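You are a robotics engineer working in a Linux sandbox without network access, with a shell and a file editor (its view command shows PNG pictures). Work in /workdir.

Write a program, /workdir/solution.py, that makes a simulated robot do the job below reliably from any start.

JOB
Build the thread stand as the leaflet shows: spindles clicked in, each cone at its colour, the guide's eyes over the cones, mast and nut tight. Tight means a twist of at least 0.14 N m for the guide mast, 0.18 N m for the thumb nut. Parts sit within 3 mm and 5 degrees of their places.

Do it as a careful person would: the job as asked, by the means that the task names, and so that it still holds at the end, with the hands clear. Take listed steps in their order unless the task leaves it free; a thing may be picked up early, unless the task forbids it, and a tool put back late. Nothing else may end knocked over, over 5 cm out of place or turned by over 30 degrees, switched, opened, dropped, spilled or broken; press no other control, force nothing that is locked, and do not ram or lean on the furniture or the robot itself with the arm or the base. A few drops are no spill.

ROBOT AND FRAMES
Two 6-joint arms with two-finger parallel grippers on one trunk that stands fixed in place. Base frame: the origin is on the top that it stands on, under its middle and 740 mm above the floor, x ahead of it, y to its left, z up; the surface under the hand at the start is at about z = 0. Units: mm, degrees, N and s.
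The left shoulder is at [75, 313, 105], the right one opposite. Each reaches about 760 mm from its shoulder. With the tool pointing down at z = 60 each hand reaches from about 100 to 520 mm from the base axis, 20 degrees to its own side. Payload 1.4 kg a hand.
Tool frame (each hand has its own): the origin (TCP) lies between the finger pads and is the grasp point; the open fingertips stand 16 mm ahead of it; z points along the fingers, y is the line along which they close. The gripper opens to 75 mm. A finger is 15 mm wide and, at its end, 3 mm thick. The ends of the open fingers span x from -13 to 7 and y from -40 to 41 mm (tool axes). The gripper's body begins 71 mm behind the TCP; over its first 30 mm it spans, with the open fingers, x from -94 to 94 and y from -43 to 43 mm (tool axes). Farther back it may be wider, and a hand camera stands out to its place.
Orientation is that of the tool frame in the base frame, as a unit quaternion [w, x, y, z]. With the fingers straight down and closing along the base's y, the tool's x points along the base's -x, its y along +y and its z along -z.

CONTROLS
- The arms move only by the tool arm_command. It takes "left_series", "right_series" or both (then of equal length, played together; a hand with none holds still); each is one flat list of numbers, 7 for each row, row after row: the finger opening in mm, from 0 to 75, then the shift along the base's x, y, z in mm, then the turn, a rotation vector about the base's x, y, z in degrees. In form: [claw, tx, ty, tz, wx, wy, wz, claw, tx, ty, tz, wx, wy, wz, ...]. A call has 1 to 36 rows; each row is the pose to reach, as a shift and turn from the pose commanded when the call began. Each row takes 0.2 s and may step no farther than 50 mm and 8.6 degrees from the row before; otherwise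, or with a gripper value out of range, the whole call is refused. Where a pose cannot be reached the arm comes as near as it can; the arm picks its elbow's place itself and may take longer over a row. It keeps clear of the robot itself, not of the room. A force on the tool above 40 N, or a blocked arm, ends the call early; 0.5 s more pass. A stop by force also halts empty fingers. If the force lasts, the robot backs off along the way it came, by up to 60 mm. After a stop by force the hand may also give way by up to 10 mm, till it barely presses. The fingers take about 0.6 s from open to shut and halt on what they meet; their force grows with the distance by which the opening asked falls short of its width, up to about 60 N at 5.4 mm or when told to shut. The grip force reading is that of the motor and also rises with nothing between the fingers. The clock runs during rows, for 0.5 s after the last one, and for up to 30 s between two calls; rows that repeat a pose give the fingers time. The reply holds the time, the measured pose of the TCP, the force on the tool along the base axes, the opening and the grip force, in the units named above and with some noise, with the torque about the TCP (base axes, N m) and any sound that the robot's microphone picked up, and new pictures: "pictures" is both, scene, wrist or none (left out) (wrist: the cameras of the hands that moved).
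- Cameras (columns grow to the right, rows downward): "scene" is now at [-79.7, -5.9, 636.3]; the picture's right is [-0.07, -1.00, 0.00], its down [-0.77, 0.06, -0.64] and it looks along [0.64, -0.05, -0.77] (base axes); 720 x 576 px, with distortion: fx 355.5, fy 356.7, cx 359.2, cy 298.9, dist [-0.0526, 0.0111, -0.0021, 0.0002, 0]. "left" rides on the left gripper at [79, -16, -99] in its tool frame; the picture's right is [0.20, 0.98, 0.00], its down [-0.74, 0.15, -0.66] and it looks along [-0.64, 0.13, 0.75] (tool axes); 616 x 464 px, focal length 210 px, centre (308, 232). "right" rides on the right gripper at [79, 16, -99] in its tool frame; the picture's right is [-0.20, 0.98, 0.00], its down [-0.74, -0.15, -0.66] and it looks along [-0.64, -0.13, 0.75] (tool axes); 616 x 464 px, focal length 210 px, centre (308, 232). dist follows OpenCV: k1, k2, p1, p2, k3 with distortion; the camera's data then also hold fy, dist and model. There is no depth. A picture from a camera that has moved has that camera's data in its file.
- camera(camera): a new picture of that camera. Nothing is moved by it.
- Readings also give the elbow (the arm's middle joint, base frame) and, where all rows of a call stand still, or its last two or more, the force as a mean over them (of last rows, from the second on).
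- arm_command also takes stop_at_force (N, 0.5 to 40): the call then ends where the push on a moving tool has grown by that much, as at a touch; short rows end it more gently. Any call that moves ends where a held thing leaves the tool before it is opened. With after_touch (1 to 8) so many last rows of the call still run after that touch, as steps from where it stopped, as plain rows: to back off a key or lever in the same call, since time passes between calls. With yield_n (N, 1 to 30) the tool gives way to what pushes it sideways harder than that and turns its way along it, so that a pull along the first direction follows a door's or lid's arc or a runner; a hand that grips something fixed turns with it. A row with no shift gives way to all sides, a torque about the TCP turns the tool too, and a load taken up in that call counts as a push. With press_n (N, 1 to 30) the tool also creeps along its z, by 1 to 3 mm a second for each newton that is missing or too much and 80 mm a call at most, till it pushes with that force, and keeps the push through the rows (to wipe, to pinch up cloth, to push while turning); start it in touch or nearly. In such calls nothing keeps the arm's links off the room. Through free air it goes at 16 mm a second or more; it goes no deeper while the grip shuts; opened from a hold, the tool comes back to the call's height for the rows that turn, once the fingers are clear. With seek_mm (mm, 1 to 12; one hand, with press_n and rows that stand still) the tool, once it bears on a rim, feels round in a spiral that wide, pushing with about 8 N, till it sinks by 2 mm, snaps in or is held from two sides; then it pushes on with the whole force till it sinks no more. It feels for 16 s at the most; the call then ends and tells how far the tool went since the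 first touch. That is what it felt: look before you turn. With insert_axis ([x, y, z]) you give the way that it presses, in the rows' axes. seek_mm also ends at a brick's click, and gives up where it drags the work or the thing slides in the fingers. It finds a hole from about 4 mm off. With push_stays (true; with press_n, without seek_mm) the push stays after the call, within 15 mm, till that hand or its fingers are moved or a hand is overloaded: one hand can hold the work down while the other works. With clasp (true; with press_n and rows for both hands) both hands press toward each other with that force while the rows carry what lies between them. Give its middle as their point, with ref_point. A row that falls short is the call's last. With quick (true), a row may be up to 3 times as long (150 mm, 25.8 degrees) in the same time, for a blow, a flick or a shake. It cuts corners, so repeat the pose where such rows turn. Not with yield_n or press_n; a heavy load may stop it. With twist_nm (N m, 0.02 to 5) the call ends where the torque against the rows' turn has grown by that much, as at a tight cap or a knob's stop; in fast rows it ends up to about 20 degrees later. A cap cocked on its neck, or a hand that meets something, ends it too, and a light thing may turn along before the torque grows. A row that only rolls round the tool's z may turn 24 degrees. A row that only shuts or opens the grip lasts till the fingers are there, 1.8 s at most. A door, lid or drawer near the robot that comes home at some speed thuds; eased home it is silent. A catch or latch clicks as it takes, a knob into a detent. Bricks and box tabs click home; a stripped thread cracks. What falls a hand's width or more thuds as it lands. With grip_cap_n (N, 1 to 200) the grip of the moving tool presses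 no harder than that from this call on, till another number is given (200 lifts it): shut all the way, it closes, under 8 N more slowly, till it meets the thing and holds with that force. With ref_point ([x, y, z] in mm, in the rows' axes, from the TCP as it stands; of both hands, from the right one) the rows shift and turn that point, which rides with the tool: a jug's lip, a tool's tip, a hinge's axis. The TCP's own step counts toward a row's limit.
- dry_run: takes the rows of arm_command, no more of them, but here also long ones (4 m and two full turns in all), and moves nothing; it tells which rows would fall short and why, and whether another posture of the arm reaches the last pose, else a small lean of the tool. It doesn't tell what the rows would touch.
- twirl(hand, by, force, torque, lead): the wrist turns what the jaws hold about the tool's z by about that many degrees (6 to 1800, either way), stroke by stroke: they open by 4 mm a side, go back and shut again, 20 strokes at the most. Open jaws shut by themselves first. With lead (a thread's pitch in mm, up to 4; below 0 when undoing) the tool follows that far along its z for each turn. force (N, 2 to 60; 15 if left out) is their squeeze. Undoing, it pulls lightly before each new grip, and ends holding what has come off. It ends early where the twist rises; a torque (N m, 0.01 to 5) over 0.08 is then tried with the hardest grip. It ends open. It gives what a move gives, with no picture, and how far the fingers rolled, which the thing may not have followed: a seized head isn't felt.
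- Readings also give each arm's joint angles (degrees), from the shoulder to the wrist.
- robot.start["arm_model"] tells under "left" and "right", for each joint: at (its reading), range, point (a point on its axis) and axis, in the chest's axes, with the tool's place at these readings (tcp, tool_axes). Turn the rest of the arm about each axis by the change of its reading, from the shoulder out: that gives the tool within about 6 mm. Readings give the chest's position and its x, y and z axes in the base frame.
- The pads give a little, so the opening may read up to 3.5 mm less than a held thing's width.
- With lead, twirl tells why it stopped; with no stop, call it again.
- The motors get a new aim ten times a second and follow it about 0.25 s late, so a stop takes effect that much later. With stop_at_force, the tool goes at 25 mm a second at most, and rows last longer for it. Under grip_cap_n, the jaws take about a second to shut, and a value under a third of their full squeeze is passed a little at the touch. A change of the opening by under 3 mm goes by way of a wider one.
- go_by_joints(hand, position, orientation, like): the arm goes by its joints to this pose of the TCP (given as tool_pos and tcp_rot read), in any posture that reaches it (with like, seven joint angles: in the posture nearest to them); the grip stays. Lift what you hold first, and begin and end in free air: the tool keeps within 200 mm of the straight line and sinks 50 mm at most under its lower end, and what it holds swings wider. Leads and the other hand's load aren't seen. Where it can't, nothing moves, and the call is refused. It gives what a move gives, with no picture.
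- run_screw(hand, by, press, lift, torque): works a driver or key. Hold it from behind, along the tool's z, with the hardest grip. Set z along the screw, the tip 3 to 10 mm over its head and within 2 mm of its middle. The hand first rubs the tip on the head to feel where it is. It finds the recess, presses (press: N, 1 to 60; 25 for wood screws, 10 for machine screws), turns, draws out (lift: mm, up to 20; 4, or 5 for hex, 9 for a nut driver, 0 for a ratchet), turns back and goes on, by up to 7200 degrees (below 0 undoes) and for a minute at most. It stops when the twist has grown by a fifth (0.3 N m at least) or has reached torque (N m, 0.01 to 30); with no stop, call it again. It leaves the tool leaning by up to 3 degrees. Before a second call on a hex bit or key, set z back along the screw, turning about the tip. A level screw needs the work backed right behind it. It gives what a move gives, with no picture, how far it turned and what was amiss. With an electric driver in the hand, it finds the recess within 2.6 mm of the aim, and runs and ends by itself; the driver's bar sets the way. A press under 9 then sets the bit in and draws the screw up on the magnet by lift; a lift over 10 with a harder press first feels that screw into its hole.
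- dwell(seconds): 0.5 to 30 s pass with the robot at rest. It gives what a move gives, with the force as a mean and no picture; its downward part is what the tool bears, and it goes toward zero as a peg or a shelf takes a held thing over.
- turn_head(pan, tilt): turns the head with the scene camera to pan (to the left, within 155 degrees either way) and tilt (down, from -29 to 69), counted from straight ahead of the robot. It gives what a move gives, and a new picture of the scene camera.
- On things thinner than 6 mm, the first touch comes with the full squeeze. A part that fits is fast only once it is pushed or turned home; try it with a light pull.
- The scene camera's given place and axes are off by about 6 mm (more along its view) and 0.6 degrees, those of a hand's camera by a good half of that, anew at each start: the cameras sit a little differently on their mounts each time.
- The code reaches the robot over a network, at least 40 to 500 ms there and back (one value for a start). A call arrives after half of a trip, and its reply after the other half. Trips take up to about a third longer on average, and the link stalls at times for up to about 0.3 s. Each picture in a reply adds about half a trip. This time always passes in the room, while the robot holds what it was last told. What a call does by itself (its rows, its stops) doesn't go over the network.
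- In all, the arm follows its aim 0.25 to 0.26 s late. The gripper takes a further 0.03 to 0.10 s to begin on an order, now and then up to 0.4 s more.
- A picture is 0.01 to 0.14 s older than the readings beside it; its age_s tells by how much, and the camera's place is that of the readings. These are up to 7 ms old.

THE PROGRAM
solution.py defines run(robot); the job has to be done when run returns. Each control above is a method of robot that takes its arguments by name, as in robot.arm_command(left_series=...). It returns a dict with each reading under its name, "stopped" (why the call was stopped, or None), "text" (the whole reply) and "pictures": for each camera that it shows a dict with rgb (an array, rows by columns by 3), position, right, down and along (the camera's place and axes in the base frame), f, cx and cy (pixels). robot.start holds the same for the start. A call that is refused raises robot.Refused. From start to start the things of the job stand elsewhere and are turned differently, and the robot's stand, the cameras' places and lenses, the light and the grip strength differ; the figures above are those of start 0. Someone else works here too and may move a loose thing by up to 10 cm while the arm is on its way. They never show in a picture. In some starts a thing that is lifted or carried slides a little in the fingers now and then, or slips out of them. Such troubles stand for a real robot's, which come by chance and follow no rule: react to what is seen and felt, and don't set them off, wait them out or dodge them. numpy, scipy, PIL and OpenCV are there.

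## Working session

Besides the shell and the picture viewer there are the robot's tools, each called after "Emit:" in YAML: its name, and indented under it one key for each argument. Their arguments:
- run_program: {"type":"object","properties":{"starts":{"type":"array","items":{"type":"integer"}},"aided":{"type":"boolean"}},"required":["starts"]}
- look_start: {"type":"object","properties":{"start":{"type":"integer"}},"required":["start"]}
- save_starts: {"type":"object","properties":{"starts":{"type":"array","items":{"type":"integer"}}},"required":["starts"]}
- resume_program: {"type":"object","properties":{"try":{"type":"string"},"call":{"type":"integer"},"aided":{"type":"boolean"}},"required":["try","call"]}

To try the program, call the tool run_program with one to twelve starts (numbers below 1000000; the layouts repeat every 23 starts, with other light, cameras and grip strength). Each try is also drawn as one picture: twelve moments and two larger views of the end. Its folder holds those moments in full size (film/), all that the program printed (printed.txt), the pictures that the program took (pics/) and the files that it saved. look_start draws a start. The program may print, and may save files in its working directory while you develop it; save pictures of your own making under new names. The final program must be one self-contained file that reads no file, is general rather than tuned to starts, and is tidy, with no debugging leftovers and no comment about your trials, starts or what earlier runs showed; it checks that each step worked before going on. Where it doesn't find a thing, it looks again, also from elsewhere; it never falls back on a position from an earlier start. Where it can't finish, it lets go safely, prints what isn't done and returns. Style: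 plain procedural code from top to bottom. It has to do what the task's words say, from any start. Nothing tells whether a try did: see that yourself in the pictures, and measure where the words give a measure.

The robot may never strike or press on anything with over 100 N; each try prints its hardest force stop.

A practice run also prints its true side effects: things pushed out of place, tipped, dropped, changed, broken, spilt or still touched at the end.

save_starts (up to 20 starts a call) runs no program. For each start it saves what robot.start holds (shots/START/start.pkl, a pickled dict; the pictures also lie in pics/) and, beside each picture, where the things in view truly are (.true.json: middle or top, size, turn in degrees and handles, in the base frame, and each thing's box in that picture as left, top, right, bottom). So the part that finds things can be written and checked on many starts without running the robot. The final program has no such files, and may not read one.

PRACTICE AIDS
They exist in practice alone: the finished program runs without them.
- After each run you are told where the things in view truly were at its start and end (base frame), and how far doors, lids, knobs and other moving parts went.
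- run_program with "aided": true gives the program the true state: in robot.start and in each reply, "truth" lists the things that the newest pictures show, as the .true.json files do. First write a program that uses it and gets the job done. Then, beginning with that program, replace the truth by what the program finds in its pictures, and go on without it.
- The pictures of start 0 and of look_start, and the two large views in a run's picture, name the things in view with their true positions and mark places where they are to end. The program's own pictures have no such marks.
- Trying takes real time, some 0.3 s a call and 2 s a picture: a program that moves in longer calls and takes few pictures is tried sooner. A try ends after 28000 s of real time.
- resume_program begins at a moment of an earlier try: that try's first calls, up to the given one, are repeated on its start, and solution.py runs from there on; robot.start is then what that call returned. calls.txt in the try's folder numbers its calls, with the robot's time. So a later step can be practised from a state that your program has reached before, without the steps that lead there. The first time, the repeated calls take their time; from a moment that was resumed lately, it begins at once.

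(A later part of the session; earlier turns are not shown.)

```bash
cd /workdir; wc -l src/*.py dev/*; cat src/p1*.py src/p2*.py
```

```text
     219 src/p1_model.py
     180 src/p2_belief.py
     366 src/p3_vision.py
     185 src/p4_search.py
     287 src/p5_motion.py
     108 src/p6_looking.py
     128 src/p7_planning.py
     288 src/p8_handling.py
     112 src/p9_job.py
      88 dev/OUT0.pkl
  108786 dev/V0.pkl
      10 dev/an.py
      10 dev/an2.py
      67 dev/base0.py
       3 dev/build.sh
      61 dev/cal0.py
      43 dev/cal1.py
      12 dev/cal2.py
      25 dev/col.py
      15 dev/crop.py
     107 dev/e1.py
     133 dev/e2.py
      28 dev/e3.py
      29 dev/e_dry.py
       9 dev/ed.py
      25 dev/fg.py
      19 dev/fr.py
       1 dev/head.py
      10 dev/held.py
      13 dev/kp.py
    1240 dev/lay.pkl
      31 dev/lib.py
      25 dev/nu.py
      51 dev/rp.py
      15 dev/show.py
      34 dev/smoke.py
      28 dev/t1.py
      25 dev/t10.py
      14 dev/t11.py
      55 dev/t2.py
      18 dev/t3.py
      36 dev/t4.py
       7 dev/t5.py
       4 dev/t6.py
      33 dev/t7.py
      10 dev/t8.py
      30 dev/t9.py
      11 dev/tm.py
      56 dev/wrap.py
       9 dev/x1.py
      23 dev/x2.py
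      17 dev/x3.py
  113139 total
"""Builds the thread stand: mast, spindles, felt pads, adapters, cones, guide and thumb nut.

Every part is a known solid whose outline is fitted in the pictures. One Kalman filter holds the
places of the parts together with the errors of the arms and cameras, so each look also calibrates.
Lengths are in mm and angles in radians unless a name says otherwise.
"""
import cv2
import numpy as np
from scipy.spatial.transform import Rotation

# ------------------------------------------------------------------ geometry

DEG = np.pi / 180
UP = np.array([0.0, 0.0, 1.0])
norm = np.linalg.norm


def rot_x(angle):
    c, s = np.cos(angle), np.sin(angle)
    return np.array([[1, 0, 0], [0, c, -s], [0, s, c]])


def rot_y(angle):
    c, s = np.cos(angle), np.sin(angle)
    return np.array([[c, 0, s], [0, 1, 0], [-s, 0, c]])


def rot_z(angle):
    c, s = np.cos(angle), np.sin(angle)
    return np.array([[c, -s, 0], [s, c, 0], [0, 0, 1]])


def turn(vector):
    return cv2.Rodrigues(np.array(vector, float))[0]


def turn_vector(matrix):
    return Rotation.from_matrix(matrix).as_rotvec()


def chain(outer, inner):
    """A pose is (position, rotation matrix); this puts inner into the frame that holds outer."""
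    return outer[0] + outer[1] @ inner[0], outer[1] @ inner[1]


def invert(pose):
    return -pose[0] @ pose[1], pose[1].T


def raised(pose, height):
    return pose[0] + height * UP, pose[1]


def wrap(angle, period=2 * np.pi):
    return (angle + period / 2) % period - period / 2


def heading(matrix):
    return np.arctan2(matrix[1, 0], matrix[0, 0])


def lean(pose):
    return np.arccos(np.clip(pose[1][2, 2], -1, 1))


def ramp(value, low, high):
    return np.clip((value - low) / (high - low), 0, 1)


# ------------------------------------------------------------------ the arms

SIDE = {"left": 1.0, "right": -1.0}
OTHER = {"left": "right", "right": "left"}
SHOULDER = {hand: np.array([60.0, 300 * side, 105.0]) for hand, side in SIDE.items()}
UPPER_ARM = np.array([0.0, 0.0, 264.0])
FOREARM = np.array([-60.0, 0.0, 245.0])
WRIST = np.array([0.0, 0.0, 74.0])
TOOL = np.array([43.9, 0.0, 166.3])
JOINT_LOW = np.array([-145, -85, 26, -88, -88, -118]) * DEG
JOINT_HIGH = np.array([145, 115, 172, 88, 88, 118]) * DEG
CAMERA_AXES = Rotation.from_matrix([[0.2030, -0.7386, -0.6428], [0.9792, 0.1531, 0.1333],
                                    [0.0, -0.6565, 0.7543]]).as_matrix()
MOUNT = {hand: (np.array([78.5, -16.1 * side, -99.5]),
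                np.diag([1, side, 1]) @ CAMERA_AXES @ np.diag([side, 1, 1])) for hand, side in SIDE.items()}


def links(hand, joints):
    """The poses of upper arm, forearm, wrist and tool."""
    swing = rot_z(joints[0])
    upper = SHOULDER[hand] + 20 * swing[:, 0], swing @ rot_y(joints[1])
    fore = chain(upper, (UPPER_ARM, rot_y(joints[2])))
    wrist = chain(fore, (FOREARM, rot_y(joints[3])))
    palm = chain(wrist, (WRIST, rot_x(joints[4]) @ rot_z(joints[5])))
    return upper, fore, wrist, (palm[0] + palm[1] @ TOOL, palm[1])


def forward(hand, joints):
    return links(hand, joints)[3]


def inverse(hand, pose):
    """The joint angles for a tool pose; beyond the reach they lie outside the joints' ranges."""
    palm = pose[0] - pose[1] @ TOOL - SHOULDER[hand]
    swing = np.arctan2(palm[1], palm[0])
    axes = rot_z(-swing) @ pose[1]
    pitch = np.arctan2(axes[0, 2], axes[2, 2]) % (2 * np.pi)
    out = np.hypot(palm[0], palm[1]) - 20 - WRIST[2] * np.sin(pitch)
    high = palm[2] - WRIST[2] * np.cos(pitch)
    first, second = UPPER_ARM[2], np.hypot(FOREARM[0], FOREARM[2])
    bend = np.arccos(min(max((out ** 2 + high ** 2 - first ** 2 - second ** 2) / (2 * first * second), -1), 1))
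    shoulder = np.arctan2(out, high) - np.arctan2(second * np.sin(bend), first + second * np.cos(bend))
    elbow = bend + np.arctan2(-FOREARM[0], FOREARM[2])
    return np.array([swing, shoulder, elbow, pitch - shoulder - elbow,
                     -np.arcsin(min(max(axes[1, 2], -1), 1)), np.arctan2(axes[1, 0], axes[1, 1])])


def joint_margin(joints):
    return min((joints - JOINT_LOW).min(), (JOINT_HIGH - joints).min())


def weight_torques(joints):
    """Roughly what the arm's own weight puts on each joint, in N m."""
    pitch = joints[1] + joints[2] + joints[3]
    wrist = 1.9 * np.sin(pitch)
    elbow = wrist + 5.2 * np.sin(joints[1] + joints[2] - 14 * DEG)
    aside = np.sin(joints[4]) * np.cos(pitch)
    return np.array([0, elbow + 8.4 * np.sin(joints[1]), elbow, wrist, 0.2 * aside + 0.2 * np.tanh(4 * aside), 0])


def balls_along(start, end, radius, spacing):
    count = int(norm(np.subtract(end, start)) / spacing) + 2
    return np.c_[np.linspace(start, end, count), np.full(count, radius)]


FINGER_BALLS = np.vstack([balls_along((back + r, r, z), (6.5 - r, r, z), r, 1.5 * r) for z, back, r in (
    (14, -5, 2), (10, -9, 2.2), (5, -14, 2.8), (-1, -20, 3.5), (-9, -28, 5), (-19, -40, 7), (-32, -60, 9),
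    (-52, -95, 13))] + [balls_along((-84, 29, -60), (-22, 29, -60), 12, 16)])
BODY_BALLS = np.vstack([balls_along((x, -38, -80), (x, 38, -80), 11, 13) for x in (-10, -28, -46, -65, -84)]
                       + [balls_along((x, -30, -65), (x, 30, -65), 8, 12) for x in (-20, -42, -64, -86)]
                       + [balls_along((-48, 0, -105), (-44, 0, -170), 36, 25),
                          balls_along((-15, -4, -116), (75, -15, -108), 5, 9), [[85, -17, -106, 17]]])


def hand_balls(hand, gap):
    """Balls (x, y, z, radius) in the tool's frame: those of the gripper's body and camera, and those of its fingers."""
    finger = FINGER_BALLS + [0, gap / 2, 0, 0]
    return BODY_BALLS * [1, SIDE[hand], 1, 1], np.vstack([finger, finger * [1, -1, 1, 1]])


def placed(pose, balls):
    return np.c_[balls[:, :3] @ pose[1].T + pose[0], balls[:, 3]]


LINK_BALLS = (np.vstack([balls_along((0, 0, 30), (0, 0, 200), 38, 35), [[0, 0, 225, 50], [0, 0, 264, 52]]]),
              np.vstack([balls_along((-60, 0, 40), FOREARM, 38, 35), [[-25, 0, 20, 48]]]),
              np.array([[0, 0, 0, 45], [0, 0, 45, 40], [-62, 0, 74, 42], [-50, 0, 35, 35]], float))


# ------------------------------------------------------------------ the parts

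COLOURS = ("red", "blue", "green", "yellow")
CORNERS = np.array([[1, 1, 0], [1, -1, 0], [-1, -1, 0], [-1, 1, 0]], float)
PLATE_TOP = 17.0
PLATE_HALF = 104.8
HOLE_OFFSET = 56.0
DOT_OFFSET = 89.3
RACK_PITCH = 44.0
RACK_FLOOR = 9.0
RACK_TOP = 24.0


def solid(colour, profile, creases=(), at=(0, 0, 0), axes=np.eye(3)):
    """A turned body. Its profile of (radius, height) runs out along the bottom, up, and in along the top."""
    return dict(colour=colour, profile=np.array(profile, float), creases=creases, pose=(np.array(at, float), axes))


def cone_shape(colour):
    return [solid("grey", [(0, 0), (27.5, 0), (27.2, 8), (0, 8)]),
            solid(colour, [(0, 8), (27, 8), (20, 95), (0, 95)]),
            solid("grey", [(0, 95), (12.8, 95), (11.6, 105), (9, 105), (9, 95)], creases=(3,))]


SHAPES = {
    "plate": [solid("steel", [(0, 0), (4, 0), (4, 13), (0, 13)])],
    "mast": [solid("steel", [(0, 0), (17, 0), (10, 14), (7, 14), (7, 145), (14, 145), (14, 164), (12.5, 165),
                             (2.5, 165), (2.5, 191), (0, 191)])],
    "spindle": [solid("steel", [(0, 0), (4, 0), (4, 12), (6, 12), (6, 101), (5, 104), (2.5, 106), (0, 106)])],
    "pad": [solid("dark", [(6.6, 0), (27.8, 0), (27.8, 10), (6.6, 10), (6.6, 0)], creases=(3,))],
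    "adapter": [solid("dark", [(6.6, 0), (17.5, 0), (17.5, 6), (12.3, 34), (6.6, 34), (6.6, 0)], creases=(4,))],
    "guide": [solid("dark", [(3.3, 0), (15, 0), (15, 16), (3.3, 16), (3.3, 0)], creases=(3,))]
             + [solid("light", [(4, 0), (8, 0), (8, 4), (4, 4), (4, 0)], at=HOLE_OFFSET * corner) for corner in CORNERS]
             + [solid("wire", [(0, 15), (2, 15), (2, 70), (0, 70)], at=(0, 0, 2),
                      axes=rot_z((45 + 90 * k) * DEG) @ rot_y(90 * DEG)) for k in range(4)],
    "nut": [solid("brass", [(0, 0), (8, 0), (8, 12), (15, 12), (15, 22.5), (13.5, 24), (0, 24)])],
    **{colour: cone_shape(colour) for colour in COLOURS},
}


def frusta_of(shape):
    """Rows of (foot x y z, axis x y z, length, foot radius, top radius) that fill a shape."""
    rows = []
    for body in shape:
        place, axes = body["pose"]
        for (r0, z0), (r1, z1) in zip(body["profile"], body["profile"][1:]):
            if z1 > z0:
                rows.append([*(place + z0 * axes[:, 2]), *axes[:, 2], z1 - z0, r0, r1])
    return np.array(rows)


FRUSTA = {kind: frusta_of(shape) for kind, shape in SHAPES.items()}
HEIGHT = {kind: max(body["profile"][:, 1].max() for body in shape if body["colour"] != "wire")
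          for kind, shape in SHAPES.items()}


def frusta_at(kind, pose):
    rows = FRUSTA[kind]
    return np.c_[rows[:, :3] @ pose[1].T + pose[0], rows[:, 3:6] @ pose[1].T, rows[:, 6:]]


# ------------------------------------------------------------------ what is believed

BELIEF = {"mean": np.zeros(0), "cov": np.zeros((0, 0)), "slots": {}}
PARTS = {}
ARMS = {}
ARM_SPREAD = np.r_[np.array([1.0, 1.2, 1.5, 2.5, 3.0, 2.0]) * DEG,        # zero error of each joint
                   np.array([0, 0.04, 0.04, 0.20, 0.6, 0]) * DEG,         # its give for each N m
                   np.array([0.06, 0.03, 0.02, 0.04, 0.06, 0.06]) * DEG,  # its play
                   2, 2, 6, np.full(3, 0.35 * DEG),                       # the camera's seat
                   3, 3, 3, np.array([1.2, 1.2, 0.1]) * DEG]              # the arm's footing
ARM_MEAN = np.r_[np.zeros(6), np.array([0, 0.06, 0.02, 0.35, 1.2, 0]) * DEG,
                 np.array([-0.13, -0.04, 0, -0.03, -0.06, -0.09]) * DEG, np.zeros(12)]
POSTURE_SPREAD = np.array([0.08, 0.1, 0.1, 0.2, 0.2, 0.15]) * DEG


def believe(name, spread, mean=0.0):
    """Starts the unknowns of this name afresh, independent of all others."""
    if name not in BELIEF["slots"]:
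        BELIEF["slots"][name] = len(BELIEF["mean"]) + np.arange(len(spread))
        BELIEF["mean"] = np.pad(BELIEF["mean"], (0, len(spread)))
        BELIEF["cov"] = np.pad(BELIEF["cov"], (0, len(spread)))
    slot = BELIEF["slots"][name]
    BELIEF["mean"][slot] = mean
    BELIEF["cov"][slot] = BELIEF["cov"][:, slot] = 0
    BELIEF["cov"][slot, slot] = np.square(spread)


def doubt(name, spread, keep=1.0):
    slot = BELIEF["slots"][name]
    BELIEF["mean"][slot] *= keep
    BELIEF["cov"][slot] *= keep
    BELIEF["cov"][:, slot] *= keep
    BELIEF["cov"][slot, slot] += np.square(spread)


def value(name):
    return BELIEF["mean"][BELIEF["slots"][name]]


def pose_spread(sideways, height, tilt_deg, yaw_deg):
    return np.array([sideways, sideways, height, tilt_deg * DEG, tilt_deg * DEG, yaw_deg * DEG])


def start_belief():
    BELIEF.update(mean=np.zeros(0), cov=np.zeros((0, 0)), slots={})
    PARTS.clear()
    believe("scene", np.r_[3.5, 3.5, 9, np.full(3, 0.45 * DEG)])
    for hand in SIDE:
        believe(hand, ARM_SPREAD, ARM_MEAN)
        believe(hand + " posture", POSTURE_SPREAD)
        ARMS[hand] = dict(joints=None, slack=np.zeros(6), gap=75.0)


def note_joints(hand, joints):
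    """Takes in a new reading: the play shifts sides, and what held for the last posture fades."""
    arm = ARMS[hand]
    if arm["joints"] is not None:
        change = joints - arm["joints"]
        arm["slack"] = np.clip(arm["slack"] + change / (0.2 * DEG), -1, 1)
        keep = np.exp(-norm(change) / (40 * DEG) - 0.05 * min(norm(change) / DEG, 1))
        doubt(hand + " posture", POSTURE_SPREAD * np.sqrt(1 - keep ** 2), keep)
    arm["joints"] = joints


def note_reply(reply):
    for hand, side in SIDE.items():
        if hand + "_tool_pos" in reply:
            read = np.delete(reply[hand + "_joint angles"], 2) - [0, 0, 0, 0, 90, 0]
            by_joints = forward(hand, read * [-side, 1, 1, 1, -side, -side] * DEG)[1]
            axes = Rotation.from_quat(np.roll(reply[hand + "_tcp_rot"], -1)).as_matrix()
            axes = turn(0.3 * turn_vector(by_joints @ axes.T)) @ axes
            note_joints(hand, inverse(hand, (np.array(reply[hand + "_tool_pos"], float), axes)))
            ARMS[hand].update(gap=reply[hand + "_finger_gap"], force=np.array(reply[hand + "_wrist_force"]),
                              torque=np.array(reply[hand + "_wrist_torque"]))


def joint_error(hand, joints):
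    """How far the links truly stand from what the motors read."""
    errors = value(hand)
    return (errors[:6] + errors[6:12] * weight_torques(joints) + errors[12:18] * ARMS[hand]["slack"]
            + value(hand + " posture"))


def footing(hand):
    error = value(hand)[24:]
    axes = turn(error[3:])
    return SHOULDER[hand] + error[:3] - axes @ SHOULDER[hand], axes


def pose_at(hand, joints):
    """Where the tool truly is when the motors read these angles."""
    return chain(footing(hand), forward(hand, joints + joint_error(hand, joints)))


def joints_for(hand, pose):
    """What the motors read when the tool truly is at this pose."""
    joints = inverse(hand, chain(invert(footing(hand)), pose))
    return joints - joint_error(hand, joints - joint_error(hand, joints))


def tool_pose(hand):
    return pose_at(hand, ARMS[hand]["joints"])


def arm_balls(hand, joints, gap):
    """Balls that fill the upper arm, forearm, wrist, gripper and fingers: five arrays in the base frame."""
    foot = footing(hand)
    poses = [chain(foot, pose) for pose in links(hand, joints + joint_error(hand, joints))]
    return [placed(pose, balls) for pose, balls in zip(poses + poses[3:], LINK_BALLS + hand_balls(hand, gap))]


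def camera_seat(hand):
    error = value(hand)[18:24]
    return chain(MOUNT[hand], (error[:3], turn(error[3:])))


def camera_pose(view):
    name = view["camera"]
    if name == "scene":
        return chain(view["given"], (value(name)[:3], turn(value(name)[3:])))
    return chain(pose_at(name, view["joints"]), camera_seat(name))


def set_part(name, kind, pose, spread, holder=None):
    """Puts a part at a pose in the base frame, or in the frame of the hand or the plate that holds it."""
    PARTS.setdefault(name, {}).update(kind=kind, pose=pose, holder=holder, misses=0)
    believe(name, spread)


def own_pose(name):
    (place, axes), error = PARTS[name]["pose"], value(name)
    return place + error[:3], turn(error[3:]) @ axes


def frame_of(holder):
    if holder is None:
        return np.zeros(3), np.eye(3)
    return tool_pose(holder) if holder in SIDE else part_pose(holder)


def part_pose(name):
    return chain(frame_of(PARTS[name]["holder"]), own_pose(name))


def sensitivity(pose_of, names):
    """How a pose (shift, turn) depends on the unknowns of these parts, arms and cameras."""
    base = pose_of()
    rows = np.zeros((6, len(BELIEF["mean"])))
    names = [name for name in names if name]
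    for name in set(names + [hand + " posture" for hand in names if hand in SIDE]):
        for index in BELIEF["slots"][name]:
            BELIEF["mean"][index] += 1e-4
            place, axes = pose_of()
            BELIEF["mean"][index] -= 1e-4
            change = axes @ base[1].T
            rows[:, index] = np.r_[place - base[0], change[2, 1], change[0, 2], change[1, 0]] / 1e-4
    return rows


def hand_over(name, holder):
    """From now on the part rides with this hand or the plate or, with None, stays where it is."""
    def pose_of():
        return chain(invert(frame_of(holder)), part_pose(name))
    slot = BELIEF["slots"][name]
    mapping = np.eye(len(BELIEF["mean"]))
    mapping[slot] = sensitivity(pose_of, [name, holder, PARTS[name]["holder"]])
    PARTS[name].update(pose=pose_of(), holder=holder)
    BELIEF["mean"][slot] = 0
    BELIEF["cov"] = mapping @ BELIEF["cov"] @ mapping.T


def fuse(rows, information, pull):
    """The Kalman step for a measurement of rows @ unknowns, given in information form."""
    cross = BELIEF["cov"] @ rows.T
    gain = cross @ np.linalg.inv(np.eye(len(rows)) + information @ rows @ cross)
    BELIEF["mean"] += gain @ pull
    cov = BELIEF["cov"] - gain @ information @ cross.T
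    BELIEF["cov"] = (cov + cov.T) / 2
```

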